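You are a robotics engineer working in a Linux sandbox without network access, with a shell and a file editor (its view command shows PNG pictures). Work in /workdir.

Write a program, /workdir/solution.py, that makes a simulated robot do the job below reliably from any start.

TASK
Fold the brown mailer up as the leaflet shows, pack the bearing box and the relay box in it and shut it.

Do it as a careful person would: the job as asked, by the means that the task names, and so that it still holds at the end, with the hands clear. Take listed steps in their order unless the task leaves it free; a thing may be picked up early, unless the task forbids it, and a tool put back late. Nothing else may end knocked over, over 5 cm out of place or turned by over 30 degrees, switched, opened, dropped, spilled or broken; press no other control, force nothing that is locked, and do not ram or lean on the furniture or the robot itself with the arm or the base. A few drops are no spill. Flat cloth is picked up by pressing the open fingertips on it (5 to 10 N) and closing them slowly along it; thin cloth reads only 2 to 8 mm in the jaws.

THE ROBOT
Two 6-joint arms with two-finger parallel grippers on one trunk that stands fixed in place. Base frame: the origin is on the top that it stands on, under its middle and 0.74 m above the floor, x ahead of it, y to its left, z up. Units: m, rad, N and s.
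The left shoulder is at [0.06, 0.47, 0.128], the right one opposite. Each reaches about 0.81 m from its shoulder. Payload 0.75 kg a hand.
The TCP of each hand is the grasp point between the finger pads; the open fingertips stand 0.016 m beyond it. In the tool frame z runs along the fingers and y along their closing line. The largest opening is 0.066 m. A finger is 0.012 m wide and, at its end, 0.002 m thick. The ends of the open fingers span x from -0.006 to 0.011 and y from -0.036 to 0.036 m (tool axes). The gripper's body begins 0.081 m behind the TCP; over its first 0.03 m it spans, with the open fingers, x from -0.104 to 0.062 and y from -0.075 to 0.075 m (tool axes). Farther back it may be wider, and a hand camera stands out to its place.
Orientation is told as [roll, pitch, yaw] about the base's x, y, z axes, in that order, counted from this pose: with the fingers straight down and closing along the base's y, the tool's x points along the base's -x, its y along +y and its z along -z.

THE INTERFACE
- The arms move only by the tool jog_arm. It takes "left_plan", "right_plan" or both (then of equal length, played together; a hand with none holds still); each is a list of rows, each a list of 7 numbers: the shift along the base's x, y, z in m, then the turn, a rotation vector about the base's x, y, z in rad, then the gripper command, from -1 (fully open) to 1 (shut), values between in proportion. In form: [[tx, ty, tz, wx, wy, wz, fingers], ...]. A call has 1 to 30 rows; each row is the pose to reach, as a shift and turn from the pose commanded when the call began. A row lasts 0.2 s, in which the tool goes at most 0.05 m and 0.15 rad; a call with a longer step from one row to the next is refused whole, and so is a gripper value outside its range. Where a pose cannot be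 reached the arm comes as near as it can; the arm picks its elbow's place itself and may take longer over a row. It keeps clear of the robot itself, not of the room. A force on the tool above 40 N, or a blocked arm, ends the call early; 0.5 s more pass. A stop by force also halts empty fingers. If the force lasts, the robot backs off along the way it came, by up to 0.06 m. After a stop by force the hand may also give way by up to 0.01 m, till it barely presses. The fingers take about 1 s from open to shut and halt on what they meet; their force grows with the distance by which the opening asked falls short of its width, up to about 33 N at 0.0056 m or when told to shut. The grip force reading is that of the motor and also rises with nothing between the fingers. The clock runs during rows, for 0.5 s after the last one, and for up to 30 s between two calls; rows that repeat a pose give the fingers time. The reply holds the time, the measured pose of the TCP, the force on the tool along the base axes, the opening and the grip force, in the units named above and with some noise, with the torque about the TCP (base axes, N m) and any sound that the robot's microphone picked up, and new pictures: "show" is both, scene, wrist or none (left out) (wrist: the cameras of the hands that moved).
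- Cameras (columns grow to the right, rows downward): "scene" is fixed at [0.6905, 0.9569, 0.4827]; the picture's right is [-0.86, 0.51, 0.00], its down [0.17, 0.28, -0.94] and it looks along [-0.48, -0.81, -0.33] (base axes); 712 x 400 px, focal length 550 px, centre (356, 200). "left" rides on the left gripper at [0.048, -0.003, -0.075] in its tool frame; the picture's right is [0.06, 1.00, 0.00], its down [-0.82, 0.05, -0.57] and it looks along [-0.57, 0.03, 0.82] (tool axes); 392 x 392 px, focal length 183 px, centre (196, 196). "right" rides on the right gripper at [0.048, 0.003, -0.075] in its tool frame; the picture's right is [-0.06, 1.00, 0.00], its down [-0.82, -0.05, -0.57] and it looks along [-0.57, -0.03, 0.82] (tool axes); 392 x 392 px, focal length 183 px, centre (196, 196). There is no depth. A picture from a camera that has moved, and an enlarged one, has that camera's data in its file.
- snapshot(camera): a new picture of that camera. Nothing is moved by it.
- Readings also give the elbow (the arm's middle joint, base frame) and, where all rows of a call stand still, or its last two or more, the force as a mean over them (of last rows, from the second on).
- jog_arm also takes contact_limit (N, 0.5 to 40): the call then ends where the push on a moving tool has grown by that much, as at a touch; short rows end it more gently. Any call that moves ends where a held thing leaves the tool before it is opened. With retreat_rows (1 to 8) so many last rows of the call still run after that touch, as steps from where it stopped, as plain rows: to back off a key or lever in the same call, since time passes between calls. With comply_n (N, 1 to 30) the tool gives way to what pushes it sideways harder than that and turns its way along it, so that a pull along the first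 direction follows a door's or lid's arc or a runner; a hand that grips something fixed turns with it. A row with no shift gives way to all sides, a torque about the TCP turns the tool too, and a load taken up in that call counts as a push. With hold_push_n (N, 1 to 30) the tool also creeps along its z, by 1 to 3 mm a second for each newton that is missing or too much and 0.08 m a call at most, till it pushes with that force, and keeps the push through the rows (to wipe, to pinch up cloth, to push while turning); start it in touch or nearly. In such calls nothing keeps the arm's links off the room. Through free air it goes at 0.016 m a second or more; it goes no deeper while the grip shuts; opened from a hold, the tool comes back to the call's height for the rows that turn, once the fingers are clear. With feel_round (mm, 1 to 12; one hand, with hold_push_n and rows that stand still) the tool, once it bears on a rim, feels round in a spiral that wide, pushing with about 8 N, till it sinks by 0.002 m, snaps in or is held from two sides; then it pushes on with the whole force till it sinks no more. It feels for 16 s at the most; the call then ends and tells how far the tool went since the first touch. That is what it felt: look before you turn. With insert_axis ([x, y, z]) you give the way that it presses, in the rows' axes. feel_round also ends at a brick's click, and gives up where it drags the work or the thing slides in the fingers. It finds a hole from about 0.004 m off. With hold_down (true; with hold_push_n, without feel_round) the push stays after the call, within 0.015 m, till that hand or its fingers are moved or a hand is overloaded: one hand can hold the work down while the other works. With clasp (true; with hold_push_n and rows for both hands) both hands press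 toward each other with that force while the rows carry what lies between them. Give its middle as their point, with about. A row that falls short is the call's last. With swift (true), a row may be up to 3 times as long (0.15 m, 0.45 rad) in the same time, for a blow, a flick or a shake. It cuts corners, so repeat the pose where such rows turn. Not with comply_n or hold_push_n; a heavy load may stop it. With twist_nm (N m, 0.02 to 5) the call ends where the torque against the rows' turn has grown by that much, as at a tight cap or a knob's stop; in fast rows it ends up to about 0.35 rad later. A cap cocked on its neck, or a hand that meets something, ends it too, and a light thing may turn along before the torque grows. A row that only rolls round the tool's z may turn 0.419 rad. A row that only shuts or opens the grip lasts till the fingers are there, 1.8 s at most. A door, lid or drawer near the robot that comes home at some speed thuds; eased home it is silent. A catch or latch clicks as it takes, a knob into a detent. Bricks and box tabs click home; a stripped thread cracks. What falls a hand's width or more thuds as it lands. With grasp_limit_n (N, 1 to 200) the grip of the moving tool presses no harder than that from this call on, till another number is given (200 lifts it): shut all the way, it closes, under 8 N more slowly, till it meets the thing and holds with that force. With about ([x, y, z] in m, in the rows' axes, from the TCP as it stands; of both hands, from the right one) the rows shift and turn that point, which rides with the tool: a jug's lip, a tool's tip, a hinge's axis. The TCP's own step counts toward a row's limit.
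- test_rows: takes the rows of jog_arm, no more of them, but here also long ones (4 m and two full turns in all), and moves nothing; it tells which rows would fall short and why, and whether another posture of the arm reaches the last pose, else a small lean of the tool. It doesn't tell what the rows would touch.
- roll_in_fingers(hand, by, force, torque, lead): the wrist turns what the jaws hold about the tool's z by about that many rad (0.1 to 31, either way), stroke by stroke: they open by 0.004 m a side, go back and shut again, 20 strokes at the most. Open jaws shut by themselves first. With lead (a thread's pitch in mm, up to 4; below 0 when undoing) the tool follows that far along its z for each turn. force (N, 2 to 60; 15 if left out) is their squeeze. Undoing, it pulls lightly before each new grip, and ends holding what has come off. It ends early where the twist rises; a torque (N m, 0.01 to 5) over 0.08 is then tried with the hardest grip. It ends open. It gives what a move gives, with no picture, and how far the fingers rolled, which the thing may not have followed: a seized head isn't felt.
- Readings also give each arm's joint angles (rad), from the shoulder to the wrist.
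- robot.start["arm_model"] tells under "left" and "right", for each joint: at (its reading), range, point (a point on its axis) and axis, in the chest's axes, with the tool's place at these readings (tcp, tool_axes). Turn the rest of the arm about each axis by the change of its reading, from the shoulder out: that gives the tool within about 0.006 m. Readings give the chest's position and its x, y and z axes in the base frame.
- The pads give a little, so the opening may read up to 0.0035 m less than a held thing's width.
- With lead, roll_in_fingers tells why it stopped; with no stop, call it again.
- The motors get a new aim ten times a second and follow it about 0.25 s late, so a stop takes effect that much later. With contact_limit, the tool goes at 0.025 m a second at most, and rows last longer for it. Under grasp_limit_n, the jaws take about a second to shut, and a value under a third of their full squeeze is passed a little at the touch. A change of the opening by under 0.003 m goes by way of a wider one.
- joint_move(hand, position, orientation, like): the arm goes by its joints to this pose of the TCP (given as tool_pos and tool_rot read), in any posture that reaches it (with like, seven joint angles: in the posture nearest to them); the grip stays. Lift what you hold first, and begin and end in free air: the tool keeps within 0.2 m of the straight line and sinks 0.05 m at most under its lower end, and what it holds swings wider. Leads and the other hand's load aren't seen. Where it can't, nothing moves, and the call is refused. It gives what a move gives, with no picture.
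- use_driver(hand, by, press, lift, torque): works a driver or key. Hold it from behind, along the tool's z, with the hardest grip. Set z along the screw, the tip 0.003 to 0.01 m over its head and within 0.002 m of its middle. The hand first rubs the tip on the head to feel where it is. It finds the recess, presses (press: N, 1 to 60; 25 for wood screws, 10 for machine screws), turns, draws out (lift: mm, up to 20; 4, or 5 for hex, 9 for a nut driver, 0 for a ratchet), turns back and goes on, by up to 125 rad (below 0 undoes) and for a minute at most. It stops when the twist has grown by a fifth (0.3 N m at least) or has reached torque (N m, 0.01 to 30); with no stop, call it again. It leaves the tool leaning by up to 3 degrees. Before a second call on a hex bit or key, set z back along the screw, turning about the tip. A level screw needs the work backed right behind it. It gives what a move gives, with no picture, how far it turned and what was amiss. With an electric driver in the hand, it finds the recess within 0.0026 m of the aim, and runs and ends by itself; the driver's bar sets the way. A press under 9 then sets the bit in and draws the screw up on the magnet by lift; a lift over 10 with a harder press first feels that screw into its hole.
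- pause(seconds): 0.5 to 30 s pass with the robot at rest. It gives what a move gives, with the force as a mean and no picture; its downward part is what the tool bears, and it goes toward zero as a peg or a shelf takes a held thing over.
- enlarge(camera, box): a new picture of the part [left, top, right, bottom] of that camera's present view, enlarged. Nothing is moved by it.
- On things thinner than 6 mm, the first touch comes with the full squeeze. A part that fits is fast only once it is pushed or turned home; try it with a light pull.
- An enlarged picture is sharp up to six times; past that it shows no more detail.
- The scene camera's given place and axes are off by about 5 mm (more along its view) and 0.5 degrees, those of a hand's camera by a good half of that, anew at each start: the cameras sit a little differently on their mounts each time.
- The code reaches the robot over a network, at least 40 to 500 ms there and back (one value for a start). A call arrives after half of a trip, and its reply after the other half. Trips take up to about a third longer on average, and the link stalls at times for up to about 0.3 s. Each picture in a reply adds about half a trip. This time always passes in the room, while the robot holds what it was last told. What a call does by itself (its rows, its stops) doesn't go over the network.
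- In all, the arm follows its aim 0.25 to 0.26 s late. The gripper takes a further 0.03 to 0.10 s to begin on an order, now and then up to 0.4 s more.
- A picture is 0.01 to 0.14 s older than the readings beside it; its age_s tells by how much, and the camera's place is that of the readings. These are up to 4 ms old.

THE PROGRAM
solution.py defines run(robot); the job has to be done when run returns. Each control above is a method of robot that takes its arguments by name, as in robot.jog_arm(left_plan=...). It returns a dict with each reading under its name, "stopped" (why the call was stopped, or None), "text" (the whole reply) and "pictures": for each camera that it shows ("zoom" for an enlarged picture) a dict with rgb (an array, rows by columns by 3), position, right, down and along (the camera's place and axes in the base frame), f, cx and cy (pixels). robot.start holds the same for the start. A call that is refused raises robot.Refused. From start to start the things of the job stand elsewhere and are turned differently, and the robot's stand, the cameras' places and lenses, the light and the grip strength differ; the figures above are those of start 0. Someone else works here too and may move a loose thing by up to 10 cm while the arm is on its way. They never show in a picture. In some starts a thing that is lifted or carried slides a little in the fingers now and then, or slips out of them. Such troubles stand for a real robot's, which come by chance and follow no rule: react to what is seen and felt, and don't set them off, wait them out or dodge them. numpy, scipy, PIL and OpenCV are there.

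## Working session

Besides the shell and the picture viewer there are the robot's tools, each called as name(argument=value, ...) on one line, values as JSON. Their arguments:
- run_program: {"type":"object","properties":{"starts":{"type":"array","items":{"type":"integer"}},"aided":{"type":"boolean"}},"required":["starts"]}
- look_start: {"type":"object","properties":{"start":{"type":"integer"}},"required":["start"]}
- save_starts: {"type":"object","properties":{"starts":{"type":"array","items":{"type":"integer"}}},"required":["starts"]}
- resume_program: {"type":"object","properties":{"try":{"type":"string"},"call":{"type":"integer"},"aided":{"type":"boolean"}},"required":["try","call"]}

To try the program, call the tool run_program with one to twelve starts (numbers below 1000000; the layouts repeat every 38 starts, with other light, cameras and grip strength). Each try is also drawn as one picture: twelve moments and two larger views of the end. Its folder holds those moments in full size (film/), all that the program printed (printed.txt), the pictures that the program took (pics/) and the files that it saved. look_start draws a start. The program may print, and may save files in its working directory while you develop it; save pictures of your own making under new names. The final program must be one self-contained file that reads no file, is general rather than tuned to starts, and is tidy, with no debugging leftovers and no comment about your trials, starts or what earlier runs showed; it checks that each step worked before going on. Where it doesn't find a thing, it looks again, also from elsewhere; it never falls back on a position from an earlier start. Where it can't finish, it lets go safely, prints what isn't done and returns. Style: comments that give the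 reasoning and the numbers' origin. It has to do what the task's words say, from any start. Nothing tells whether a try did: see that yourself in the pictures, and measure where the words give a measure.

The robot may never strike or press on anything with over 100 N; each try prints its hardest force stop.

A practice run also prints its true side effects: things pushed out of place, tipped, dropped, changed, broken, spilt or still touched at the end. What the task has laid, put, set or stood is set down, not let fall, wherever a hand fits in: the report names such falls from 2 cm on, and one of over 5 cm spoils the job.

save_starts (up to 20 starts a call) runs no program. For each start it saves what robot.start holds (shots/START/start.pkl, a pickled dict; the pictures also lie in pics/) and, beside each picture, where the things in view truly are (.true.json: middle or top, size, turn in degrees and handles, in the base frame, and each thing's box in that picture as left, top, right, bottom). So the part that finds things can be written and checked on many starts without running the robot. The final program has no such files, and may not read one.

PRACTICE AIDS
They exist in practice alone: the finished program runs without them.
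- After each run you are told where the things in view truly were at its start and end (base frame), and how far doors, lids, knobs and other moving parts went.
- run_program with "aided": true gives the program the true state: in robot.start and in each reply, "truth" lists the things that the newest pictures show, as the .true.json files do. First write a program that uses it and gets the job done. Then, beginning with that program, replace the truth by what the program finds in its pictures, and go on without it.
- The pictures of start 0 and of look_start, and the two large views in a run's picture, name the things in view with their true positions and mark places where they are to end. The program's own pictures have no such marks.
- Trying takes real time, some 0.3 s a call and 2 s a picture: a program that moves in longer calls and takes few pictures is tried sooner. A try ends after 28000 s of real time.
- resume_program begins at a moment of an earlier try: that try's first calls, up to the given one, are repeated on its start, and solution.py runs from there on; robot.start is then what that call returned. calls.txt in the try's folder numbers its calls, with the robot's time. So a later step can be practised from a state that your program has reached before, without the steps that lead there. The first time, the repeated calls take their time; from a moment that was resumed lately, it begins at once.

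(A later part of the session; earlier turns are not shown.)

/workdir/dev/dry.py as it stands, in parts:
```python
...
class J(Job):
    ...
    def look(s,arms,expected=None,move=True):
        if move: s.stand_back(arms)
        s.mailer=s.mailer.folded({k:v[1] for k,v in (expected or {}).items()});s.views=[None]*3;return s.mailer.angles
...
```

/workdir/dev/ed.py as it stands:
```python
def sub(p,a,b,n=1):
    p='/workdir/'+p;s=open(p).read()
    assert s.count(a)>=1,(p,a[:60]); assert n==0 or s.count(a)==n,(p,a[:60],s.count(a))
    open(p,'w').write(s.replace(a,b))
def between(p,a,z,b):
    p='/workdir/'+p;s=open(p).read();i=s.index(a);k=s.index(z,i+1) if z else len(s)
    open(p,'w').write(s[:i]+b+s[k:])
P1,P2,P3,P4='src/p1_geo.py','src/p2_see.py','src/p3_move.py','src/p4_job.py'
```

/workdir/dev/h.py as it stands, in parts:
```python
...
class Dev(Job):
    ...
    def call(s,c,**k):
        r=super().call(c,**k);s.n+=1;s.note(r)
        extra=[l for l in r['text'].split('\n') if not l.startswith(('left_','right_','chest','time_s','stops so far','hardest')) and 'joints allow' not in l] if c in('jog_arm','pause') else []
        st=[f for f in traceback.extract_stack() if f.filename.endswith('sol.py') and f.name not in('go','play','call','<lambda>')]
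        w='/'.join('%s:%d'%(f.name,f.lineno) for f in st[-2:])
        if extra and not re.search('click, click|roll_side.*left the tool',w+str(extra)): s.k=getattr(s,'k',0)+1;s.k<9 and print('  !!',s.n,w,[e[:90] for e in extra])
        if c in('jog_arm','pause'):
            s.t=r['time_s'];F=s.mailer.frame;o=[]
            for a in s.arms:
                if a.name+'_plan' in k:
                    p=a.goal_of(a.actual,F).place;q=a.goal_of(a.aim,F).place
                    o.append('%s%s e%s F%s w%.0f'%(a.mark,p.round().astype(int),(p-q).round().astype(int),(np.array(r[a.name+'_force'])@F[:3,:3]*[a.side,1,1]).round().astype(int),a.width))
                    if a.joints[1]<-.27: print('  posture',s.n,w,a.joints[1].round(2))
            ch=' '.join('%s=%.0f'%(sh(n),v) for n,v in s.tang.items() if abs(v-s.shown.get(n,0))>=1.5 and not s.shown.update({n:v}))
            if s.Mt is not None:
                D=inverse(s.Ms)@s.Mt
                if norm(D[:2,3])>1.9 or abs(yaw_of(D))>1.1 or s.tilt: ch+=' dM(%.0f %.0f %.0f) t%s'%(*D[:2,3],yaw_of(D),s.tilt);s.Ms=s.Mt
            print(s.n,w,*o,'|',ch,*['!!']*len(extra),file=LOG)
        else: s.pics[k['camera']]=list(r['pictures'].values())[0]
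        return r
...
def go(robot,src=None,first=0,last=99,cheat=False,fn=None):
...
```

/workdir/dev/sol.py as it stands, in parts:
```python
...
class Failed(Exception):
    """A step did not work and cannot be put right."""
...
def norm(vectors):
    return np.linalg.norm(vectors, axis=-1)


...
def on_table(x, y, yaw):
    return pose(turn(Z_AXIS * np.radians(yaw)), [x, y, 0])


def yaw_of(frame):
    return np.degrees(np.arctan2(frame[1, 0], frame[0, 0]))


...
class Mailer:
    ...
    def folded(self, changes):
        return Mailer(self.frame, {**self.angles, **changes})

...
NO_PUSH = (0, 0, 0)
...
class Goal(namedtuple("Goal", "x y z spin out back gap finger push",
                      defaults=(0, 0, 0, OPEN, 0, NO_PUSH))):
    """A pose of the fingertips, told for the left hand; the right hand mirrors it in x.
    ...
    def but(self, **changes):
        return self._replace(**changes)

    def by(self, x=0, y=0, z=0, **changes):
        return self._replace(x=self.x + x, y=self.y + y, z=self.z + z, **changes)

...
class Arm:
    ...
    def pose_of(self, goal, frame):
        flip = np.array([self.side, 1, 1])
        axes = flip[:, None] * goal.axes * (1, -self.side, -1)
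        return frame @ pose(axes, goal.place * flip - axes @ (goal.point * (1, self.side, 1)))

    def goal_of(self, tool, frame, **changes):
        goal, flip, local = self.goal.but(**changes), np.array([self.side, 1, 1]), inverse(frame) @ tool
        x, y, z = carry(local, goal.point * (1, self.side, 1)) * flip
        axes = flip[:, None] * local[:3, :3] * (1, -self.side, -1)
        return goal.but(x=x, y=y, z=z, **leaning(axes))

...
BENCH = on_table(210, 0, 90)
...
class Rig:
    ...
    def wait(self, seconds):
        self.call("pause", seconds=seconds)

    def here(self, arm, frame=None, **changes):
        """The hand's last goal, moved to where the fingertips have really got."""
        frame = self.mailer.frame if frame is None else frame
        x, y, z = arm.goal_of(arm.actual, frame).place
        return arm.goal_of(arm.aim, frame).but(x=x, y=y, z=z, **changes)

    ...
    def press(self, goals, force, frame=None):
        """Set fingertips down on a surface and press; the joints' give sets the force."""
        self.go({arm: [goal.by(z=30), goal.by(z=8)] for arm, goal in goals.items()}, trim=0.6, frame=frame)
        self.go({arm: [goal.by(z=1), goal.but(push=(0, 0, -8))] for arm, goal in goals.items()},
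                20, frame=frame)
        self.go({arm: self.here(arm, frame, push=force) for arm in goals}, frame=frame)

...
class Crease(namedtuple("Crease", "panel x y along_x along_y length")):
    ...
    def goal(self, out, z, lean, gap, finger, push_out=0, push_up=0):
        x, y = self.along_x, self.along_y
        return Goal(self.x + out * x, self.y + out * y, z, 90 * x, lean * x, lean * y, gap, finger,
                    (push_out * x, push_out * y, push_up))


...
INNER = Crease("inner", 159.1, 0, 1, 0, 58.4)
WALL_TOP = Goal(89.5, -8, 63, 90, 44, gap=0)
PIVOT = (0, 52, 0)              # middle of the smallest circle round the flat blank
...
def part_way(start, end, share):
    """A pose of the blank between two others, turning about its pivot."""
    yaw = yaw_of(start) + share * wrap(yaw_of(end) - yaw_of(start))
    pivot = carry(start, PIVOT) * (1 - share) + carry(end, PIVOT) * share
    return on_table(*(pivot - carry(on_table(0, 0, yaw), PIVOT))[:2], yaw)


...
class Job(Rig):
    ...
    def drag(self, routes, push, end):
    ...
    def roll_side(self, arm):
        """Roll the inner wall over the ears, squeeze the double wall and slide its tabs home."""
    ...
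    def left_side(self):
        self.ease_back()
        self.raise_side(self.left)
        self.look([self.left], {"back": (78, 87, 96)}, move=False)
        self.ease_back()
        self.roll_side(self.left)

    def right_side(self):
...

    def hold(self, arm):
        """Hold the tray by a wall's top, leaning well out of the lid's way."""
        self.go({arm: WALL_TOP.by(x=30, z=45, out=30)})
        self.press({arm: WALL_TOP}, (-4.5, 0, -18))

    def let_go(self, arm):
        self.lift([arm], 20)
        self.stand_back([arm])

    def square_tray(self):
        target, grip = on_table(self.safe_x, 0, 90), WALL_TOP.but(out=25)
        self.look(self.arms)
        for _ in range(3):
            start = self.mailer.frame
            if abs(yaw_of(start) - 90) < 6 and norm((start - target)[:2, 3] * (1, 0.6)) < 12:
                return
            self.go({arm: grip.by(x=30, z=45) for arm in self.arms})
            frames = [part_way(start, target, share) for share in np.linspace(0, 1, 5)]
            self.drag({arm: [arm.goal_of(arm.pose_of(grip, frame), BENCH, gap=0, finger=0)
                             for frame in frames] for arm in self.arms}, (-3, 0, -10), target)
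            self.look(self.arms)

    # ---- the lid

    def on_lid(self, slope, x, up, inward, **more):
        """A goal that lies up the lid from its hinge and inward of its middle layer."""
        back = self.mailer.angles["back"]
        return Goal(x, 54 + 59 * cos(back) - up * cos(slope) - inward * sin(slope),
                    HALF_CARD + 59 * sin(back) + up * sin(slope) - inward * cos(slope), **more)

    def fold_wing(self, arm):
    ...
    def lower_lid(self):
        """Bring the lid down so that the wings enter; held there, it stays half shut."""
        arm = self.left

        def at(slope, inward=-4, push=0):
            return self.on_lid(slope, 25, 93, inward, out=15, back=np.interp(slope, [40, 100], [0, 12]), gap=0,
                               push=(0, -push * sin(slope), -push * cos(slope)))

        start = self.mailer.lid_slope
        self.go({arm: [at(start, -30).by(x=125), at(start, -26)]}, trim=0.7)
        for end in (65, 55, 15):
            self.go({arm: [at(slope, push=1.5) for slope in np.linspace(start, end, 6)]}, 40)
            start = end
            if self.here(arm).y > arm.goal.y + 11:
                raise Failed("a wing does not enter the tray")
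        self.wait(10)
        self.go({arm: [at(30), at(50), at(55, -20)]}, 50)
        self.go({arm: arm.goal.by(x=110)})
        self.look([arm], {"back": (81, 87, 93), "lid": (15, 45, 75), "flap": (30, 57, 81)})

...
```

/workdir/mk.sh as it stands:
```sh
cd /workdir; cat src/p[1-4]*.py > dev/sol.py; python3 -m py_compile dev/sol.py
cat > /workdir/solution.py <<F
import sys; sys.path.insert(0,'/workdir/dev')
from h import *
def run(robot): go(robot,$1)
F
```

View /workdir/pics/m1.png

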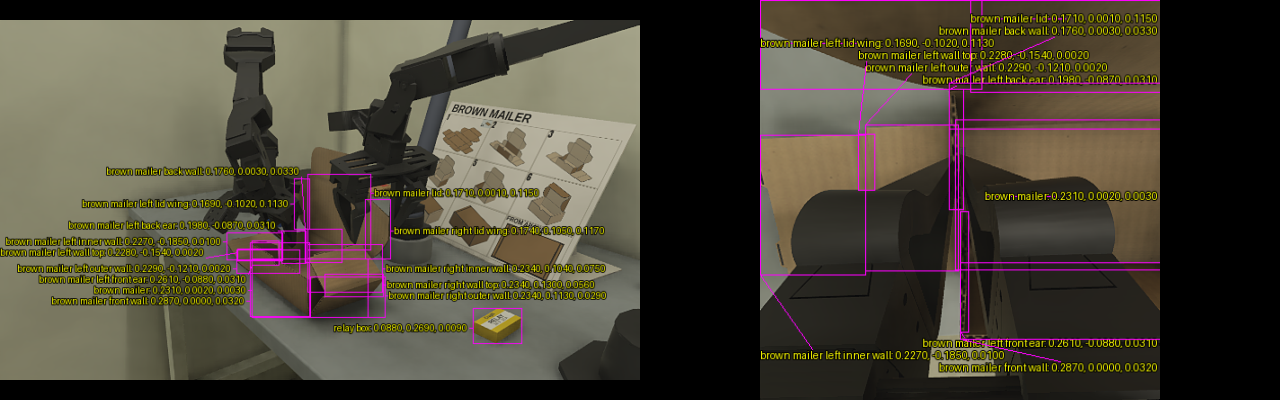

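```bash
cd /workdir && for R in runs/067_* runs/070_start4[06]; do echo $R $(grep -oE 'wing[+-]=[0-9]+' <(grep -v ^look $R/log.txt | sed -n '/== 10/,$p') | sed 's/wing//' | tr '\n' ' '); grep '^item' $R/log.txt | tail -5 | grep -E 'm[0-9.]+ \[ ?(1[89]|2[0-3])[0-9]\.[0-9 ] +-?[0-9]{1,2}\.' | cut -c1-100; done; python3 - <<'E'
import sys; sys.path.insert(0,'dev')
from ed import *
between(P4,'    def roll_side(self, arm):','    def left_side(self):','''    def roll_side(self, arm):
        """Roll the inner wall over the ears and lock it; each of its two tabs clicks."""
        wall = [name + arm.mark for name in ("outer", "top", "inner", "front ear", "back ear")]
        for _ in range(4):
            clicks = self.clicks
            if self.roll_over(arm):
                self.lock_tabs(arm)
            self.go({arm: self.here(arm, push=NO_PUSH, gap=26)})
            self.go({arm: [arm.goal, Goal(88, 3, 85, 90, 0, -15, 26)]}, grasp_limit_n=200)
            self.mailer = self.mailer.folded(dict.fromkeys(wall, 90))
            if self.clicks >= clicks + 2:
                self.look([arm])
                return
            # Unlocked, all three creases spring back to about half.
            if self.look([arm], dict(zip(wall, ((36, 52, 93), (39, 51, 93), (39, 51, 105)))))[wall[0]] > 85:
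                if self.mailer.angles[wall[1]] + self.mailer.angles[wall[2]] > 172:
                    return
        raise Failed("the tabs of a side wall are not in their slots")

    def roll_over(self, arm):
        """One finger bends the inner wall down inside the ears, the other keeps the outer wall up."""
        def at(x, z, lean, gap=32):
            return Goal(x, 10, z, 90, lean, -15, gap, -1)

        self.go({arm: [at(170, 135, 15), at(180, 125, 20), at(175, 78, 20)]}, trim=0.6)
        # Pressing near the fold takes so much force that the wall levers the ears into its own way.
        self.go({arm: [at(150, 75, 25), at(100, 75, 28)]}, 50)
        self.go({arm: [at(71, 74, 33), at(68, 64, 20), at(66, 54, 8), at(66, 45, 0)]}, 20, dwell=1)
        return self.here(arm).z < 53 and self.go({arm: [at(68, 33, 0, 30), at(72, 21, 0, 26)]}, 30, dwell=1)

    def lock_tabs(self, arm):
        """Squeeze the double wall, which brings the tabs over their slots, and slide them home."""
        self.go({arm: [Goal(x, 10, 21, 90, 0, -15, 97 - x, -1) for x in (76, 84)]}, 15, dwell=2)
        squeeze = Goal(90, 10, 21, 90, 0, -15, 0)
        self.go({arm: squeeze}, dwell=4)
        self.go({arm: squeeze.but(z=12, push=(0, 0, -12))}, 10, dwell=4, grasp_limit_n=8)

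''')
E
cat > dev/fn1.py <<'E'
from h import *
def fn(j):
    j.right_side()
    for a in j.arms:
        g=Goal(88,-25,63,0,0,-15,0)
        j.go({a:g.by(x=30,z=45)})
        j.press({a:g},(0,0,-22));j.wait(3);j.let_go(a)
E
sh mk.sh "src='070_start44',first=7,fn=__import__('fn1').fn" && python3 dev/dry.py 120 | tail -5 | cut -c1-400
```

```text
runs/067_start0 -=101 -=54 -=149 -=172 -=95 +=97 +=53 +=147 +=172 +=94
item 305 beari m0.9 [204.6 -33.5] 90 err [ 1.5 -1.3] -0 [0.2, -0.034, 0.011] 
item 328 relay m0.7 [204.7  29.5] 179 err [1.5 0.7] 0 [0.2, 0.027, 0.012] 
runs/067_start3 -=100 -=54 -=149 -=172 -=96 +=99 +=54 +=149 +=172 +=95
item 299 beari m0.8 [207.9 -34.8] 90 err [-1.2 -0.5] -0 [0.206, -0.034, 0.011] 
item 322 relay m0.8 [207.9  27.2] 179 err [-1.2  0.5] 0 [0.206, 0.027, 0.012] 
runs/067_start5 -=100 -=53 -=151 -=172 -=95 +=100 +=54 +=150 +=172 +=95
item 395 beari m0.6 [197.2  34.5] 90 err [-0.5  1.5] 1 [0.198, 0.031, 0.011] 
item 417 relay m0.7 [196.1 -30.1] -1 err [-0.6 -0.1] -0 [0.197, -0.032, 0.012] 
runs/067_start9 -=99 -=53 -=148 -=172 -=93 +=100 +=53 +=149 +=172 +=94
item 323 beari m0.8 [204.  -34.5] 0 err [-0.2 -1.3] -1 [0.202, -0.031, 0.011] 
item 346 relay m0.7 [204.9  27.8] -1 err [-1.3 -1. ] -1 [0.204, 0.031, 0.012] 
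runs/070_start40 -=99 -=53 -=150 -=172 -=95 +=99 +=53 +=147 +=172 +=94
item 324 relay m1.1 [220.9  40.4] 183 err [ 1.2 -0.4] 1 [0.22, 0.038, 0.012] 
runs/070_start46 -=100 -=53 -=149 -=172 -=95 +=100 +=54 +=152 +=172 +=95
item 308 beari m0.9 [203.4 -31. ] 1 err [ 0.1 -0.5] -0 [0.205, -0.031, 0.011] 
item 330 relay m0.8 [202.7  31.5] 0 err [0.3 1. ] 0 [0.204, 0.03, 0.012] 
t 732 {'-find:935/sight:924': (11, 0, -110), '+find:935/sight:924': (11, 0, -110), '+find:939/sight:924': (11, 0, -118), '+roll_side:1304/roll_over:1323': (9, 0, -105), '+hold:1356/press:756': (0, 0, -30), '+hold:1356/press:757': (0, 0, -29), '+hold:1356/press:759': (0, 0, -28), '-roll_side:1304/roll_over:1323': (8, 0, -117), '+let_go:1359/lift:764': (0, 0, -28), '+let_go:1360/stand_back:783': (0,
```

```bash
cd /workdir && python3 - <<'E'
from PIL import Image
S='runs/069_start44/pics/'
L=[('364_right',(110,120,290,300)),('370_right',(110,120,290,300)),('386_left',(80,120,260,300)),('413_left',(120,120,300,300))]
M=Image.new('RGB',(1440,720))
for k,(n,c) in enumerate(L): M.paste(Image.open(S+n+'.png').crop(c).resize((360,360),Image.LANCZOS),(360*k,0))
for k,n in enumerate(['365_zoom','371_zoom','403_zoom','414_zoom']):
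    i=Image.open(S+n+'.png');M.paste(i.crop((176,0,536,360)),(360*k,360))
M.save('pics/m1.png')
E
```

```text
(no output)
```

View /workdir/pics/m1.png

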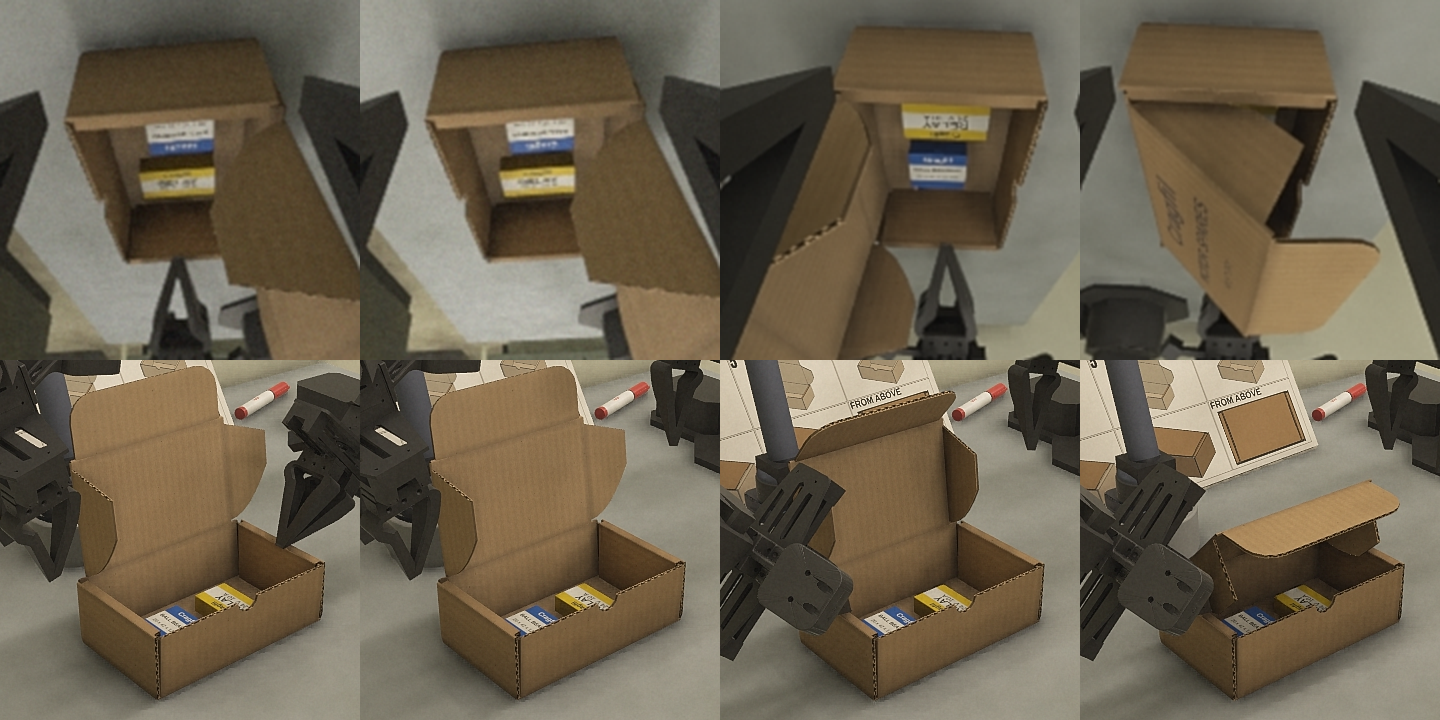

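resume_program(try="070_start44", call=229, aided=true)

```text
start 44: the program ran to its end; ended at 518 s after 45 calls; force stops 0; side effects: none; picture: runs/071_start44/film.png
truly, at the start (base frame, m): brown mailer middle [0.221, 0.021, 0.002], turned 107.0 degrees; bearing box middle [0.142, -0.189, 0.008], turned -39.0 degrees; brown mailer inside top [0.217, 0.02, 0.003], turned 107.0 degrees; relay box middle [0.014, 0.255, 0.009], turned -161.0 degrees; brown mailer left front ear middle [0.332, -0.064, 0.002], turned to -0.0 degrees (shut 90.0, open 0.0); brown mailer left outer wall middle [0.256, -0.097, 0.002], turned to -0.0 degrees (shut 90.0, open 0.0); brown mailer left wall top middle [0.266, -0.128, 0.002], turned to 0.0 degrees (shut 90.0, open 0.0); brown mailer front wall middle [0.3, 0.045, 0.002], turned to 0.0 degrees (shut 90.0, open 0.0); brown mailer right front ear middle [0.266, 0.153, 0.002], turned to -0.0 degrees (shut 90.0, open 0.0); brown mailer left inner wall middle [0.276, -0.159, 0.002], turned to 0.0 degrees (shut 90.0, open 0.0); brown mailer left back ear middle [0.175, -0.112, 0.002], turned to 0.0 degrees (shut 90.0, open 0.0); brown mailer right wall top middle [0.175, 0.17, 0.002], turned to 0.0 degrees (shut 90.0, open 0.0); brown mailer right inner wall middle [0.166, 0.201, 0.002], turned to 0.0 degrees (shut 90.0, open 0.0); brown mailer right outer wall middle [0.185, 0.138, 0.002], turned to -0.0 degrees (shut 90.0, open 0.0); brown mailer back wall middle [0.141, -0.004, 0.002], turned to -0.0 degrees (shut 90.0, open 0.0); brown mailer left lid wing middle [0.092, -0.127, 0.002], turned to 0.0 degrees (shut 90.0, open 0.0)
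truly, at the end (base frame, m): brown mailer middle [0.218, 0.008, 0.002], turned 93.0 degrees; bearing box middle [0.147, -0.276, 0.008], turned -37.0 degrees; brown mailer inside top [0.214, 0.008, 0.003], turned 93.0 degrees; relay box middle [0.014, 0.255, 0.009], turned -161.0 degrees; brown mailer left lid wing middle [0.157, -0.098, 0.113], turned to 0.6 degrees (shut 90.0, open 0.0); brown mailer right lid wing middle [0.148, 0.109, 0.113], turned to 0.4 degrees (shut 90.0, open 0.0); brown mailer right wall top middle [0.214, 0.098, 0.061], turned to 88.1 degrees (shut 90.0, open 0.0); brown mailer left wall top middle [0.222, -0.082, 0.061], turned to 87.1 degrees (shut 90.0, open 0.0); brown mailer right outer wall middle [0.214, 0.102, 0.031], turned to 89.5 degrees (shut 90.0, open 0.0); brown mailer right inner wall middle [0.214, 0.095, 0.032], turned to 91.2 degrees (shut 90.0, open 0.0); brown mailer right front ear middle [0.246, 0.1, 0.031], turned to 89.4 degrees (shut 90.0, open 0.0); brown mailer right back ear middle [0.181, 0.097, 0.032], turned to 89.4 degrees (shut 90.0, open 0.0); brown mailer left outer wall middle [0.222, -0.085, 0.031], turned to 89.5 degrees (shut 90.0, open 0.0); brown mailer left back ear middle [0.189, -0.083, 0.032], turned to 89.4 degrees (shut 90.0, open 0.0); brown mailer left inner wall middle [0.222, -0.078, 0.032], turned to 92.2 degrees (shut 90.0, open 0.0); brown mailer left front ear middle [0.254, -0.08, 0.031], turned to 89.4 degrees (shut 90.0, open 0.0)
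truly, parts that move: brown mailer left front ear turns from 90 (shut) to 0 (open) degrees: -0 at the start, -30.7 to 158.9 on the way, 89.4 at the end; brown mailer left outer wall turns from 90 (shut) to 0 (open) degrees: -0 at the start, -0.2 to 90.9 on the way, 89.5 at the end; brown mailer left wall top turns from 90 (shut) to 0 (open) degrees: 0 at the start, 0 to 88.6 on the way, 87.1 at the end; brown mailer front wall turns from 90 (shut) to 0 (open) degrees: 0 at the start, 0 to 149.1 on the way, 86.3 at the end; brown mailer right front ear turns from 90 (shut) to 0 (open) degrees: -0 at the start, -30.7 to 157.3 on the way, 89.4 at the end; brown mailer left inner wall turns from 90 (shut) to 0 (open) degrees: 0 at the start, 0 to 110.1 on the way, 92.2 at the end; brown mailer left back ear turns from 90 (shut) to 0 (open) degrees: 0 at the start, 0 to 172 on the way, 89.4 at the end; brown mailer right wall top turns from 90 (shut) to 0 (open) degrees: 0 at the start, 0 to 98.2 on the way, 88.1 at the end
```

```bash
cd /workdir && cat runs/071*/out.txt; sed -n '/roll_side/,$p' runs/071*/log.txt | cut -c1-190 | sed 's/[a-z]*_side:13[0-9]*\///'
```

```text
246 roll_over:1323 -[176  11  81] e[1 1 3] F[-1 -2  5] w33 | bear-=91
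247 roll_over:1325 -[100   9  74] e[ 0 -1 -1] F[9 6 2] w32 | outer-=86 inner-=18
248 roll_over:1326 -[64  7 51] e[-2 -3  6] F[11  5  4] w33 | fear-=102 outer-=91 top-=80 inner-=43 bear-=95
249 roll_over:1327 -[70 10 23] e[-2  0  2] F[-4 -2  7] w26 | fear-=90 outer-=89 top-=89 inner-=71 bear-=90
250 lock_tabs:1331 -[82 10 22] e[-2  0  1] F[1 1 0] w13 | top-=70 inner-=107 !!
251 lock_tabs:1331 +[92 -7 64] e[2 1 0] F[ 0 -1  6] w0 -[81 10 27] e[-3  0  6] F[-15  -7  -4] w13 |  dM(1 -0 0) t1
252 lock_tabs:1333 -[88 10 26] e[-2  0  5] F[3 1 0] w8 | inner-=110 dM(0 0 0) t1
253 lock_tabs:1334 -[88  9 16] e[-2 -1  4] F[-1 -1 15] w9 | top-=80 inner-=100 !!
254 roll_side:1306 -[84  7 21] e[-3 -2  5] F[ 7  4 -4] w26 | 
255 roll_side:1307 -[83  2 90] e[-5 -1  5] F[-1  0 -8] w26 | 
256 look:790/stand_back:783 -[159   4 136] e[-4 -1  6] F[-11  -7   2] w66 | 
look 258 q0.59 0s M(221 5 93)  err(-0.7 -1.0 0.5) top-:89/80 inner-:90/100 top+:90/84 inner+:91/95
259 let_go:1359/lift:764 +[89 -8 88] e[-2 -1  5] F[-2  2 -7] w0 | 
260 let_go:1360/stand_back:783 +[153  -7 137] e[-2 -1  7] F[ 5  2 -3] w66 | 
261  +[117 -24 112] e[-1  1  4] F[10  5 -2] w0 | 
262 press:756 +[ 87 -22  77] e[-1  3  6] F[-2 -1  5] w0 | 
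263 press:757 +[ 87 -25  64] e[-1  0  1] F[ 6  5 12] w0 | 
264 press:759 +[ 87 -25  64] e[-1  0  0] F[15  7 22] w0 | top+=87 inner+=92 outer+=90 bear+=91
265 wait:675 | fear+=91
266 let_go:1359/lift:764 +[ 86 -26  81] e[-1 -1 -2] F[-1 -1 -6] w0 | bear+=89
267 let_go:1360/stand_back:783 +[153  -6 129] e[-2  0 -1] F[-11  -6   2] w66 | 
268  -[116 -25 115] e[-2  0  7] F[10  8 -3] w0 | 
269 press:756 -[ 83 -25  77] e[-5  0  6] F[-3 -2  5] w0 | 
270 press:757 -[ 85 -24  64] e[-3  1  1] F[ 5  5 11] w0 | outer-=90
271 press:759 -[ 85 -24  63] e[ 0  0 -1] F[10  6 21] w0 | top-=87 inner-=93
272 wait:675 | 
273 let_go:1359/lift:764 -[ 85 -23  81] e[ 1  1 -1] F[ 0 -1 -7] w0 | 
274 let_go:1360/stand_back:783 -[165   8 129] e[ 0  0 -1] F[-10  -7   2] w66 | fear+=89
```

```bash
cd /workdir && python3 - <<'E'
import sys; sys.path.insert(0,'dev')
from ed import *
sub(P4,'self.here(arm).z < 53','self.here(arm).z < 56')
sub(P4,'WALL_TOP = Goal(89.5, -8, 63, 90, 44, gap=0)','WALL_TOP = Goal(90, -8, 63, 90, 44, 0, 10, -1)')
sub(P3,'''        self.go({arm: [goal.by(z=30), goal.by(z=8)] for arm, goal in goals.items()}, trim=0.6, frame=frame)
''','''        for height in (30, 20, 20):
            self.go({arm: [goal.by(z=height), goal.by(z=8)] for arm, goal in goals.items()},
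                    trim=0.6, frame=frame)
            if all(norm((arm.aim - arm.actual)[:2, 3]) < 2.5 for arm in goals):
                break
''')
between(P4,'    def hold(self, arm):','    def let_go','''    def hold(self, arm):
        """Hold the tray by a wall's top, leaning well out of the lid's way.

        The second finger hangs outside the wall, so the first cannot slide into the wing's way.
        """
        self.go({arm: WALL_TOP.by(x=30, z=45, out=30)})
        self.press({arm: WALL_TOP}, (-4.5, 0, -18))

''')
between(P4,'    def square_tray(self):','    # ---- the lid','''    def square_tray(self):
        """Press each wall's top level, which seats its tabs fully, and set the tray straight."""
        flat = Goal(88, -25, 63, 0, 0, -15, 0)
        self.look(self.arms)
        for arm in self.arms:
            self.go({arm: flat.by(x=30, z=45)})
            self.press({arm: flat}, (0, 0, -22))
            self.let_go(arm)
        target, grip = on_table(self.safe_x, 0, 90), Goal(89.5, -8, 63, 90, 25, gap=0)
        for _ in range(3):
            self.look(self.arms)
            start = self.mailer.frame
            if abs(yaw_of(start) - 90) < 6 and norm((start - target)[:2, 3] * (1, 0.6)) < 12:
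                return
            self.go({arm: grip.by(x=30, z=45) for arm in self.arms})
            frames = [part_way(start, target, share) for share in np.linspace(0, 1, 5)]
            self.drag({arm: [arm.goal_of(arm.pose_of(grip, frame), BENCH, gap=0, finger=0)
                             for frame in frames] for arm in self.arms}, (-3, 0, -10), target)
        self.look(self.arms)

''')
sub(P4,'''        start = self.mailer.lid_slope
        self.go({arm: [at(start, -30)''','''        if norm((self.here(self.right).place - WALL_TOP.place)[::2]) > 5:
            self.let_go(self.right)
            self.look(self.arms)
            self.hold(self.right)
            self.look([arm])
        start = self.mailer.lid_slope
        self.go({arm: [at(start, -30)''')
E
sed -i 's/roll_side\.\*left the tool/lock_tabs.*left the tool/' dev/h.py
sh mk.sh 'cheat=False' && python3 dev/dry.py 120 | tail -5 | cut -c1-200
```

```text
t 771 {'-find:939/sight:928': (11, 0, -110), '+find:939/sight:928': (11, 0, -110), '+find:943/sight:928': (11, 0, -118), '+roll_side:1308/roll_over:1327': (9, 0, -105), '+hold:1363/press:757': (0, 0, 
```

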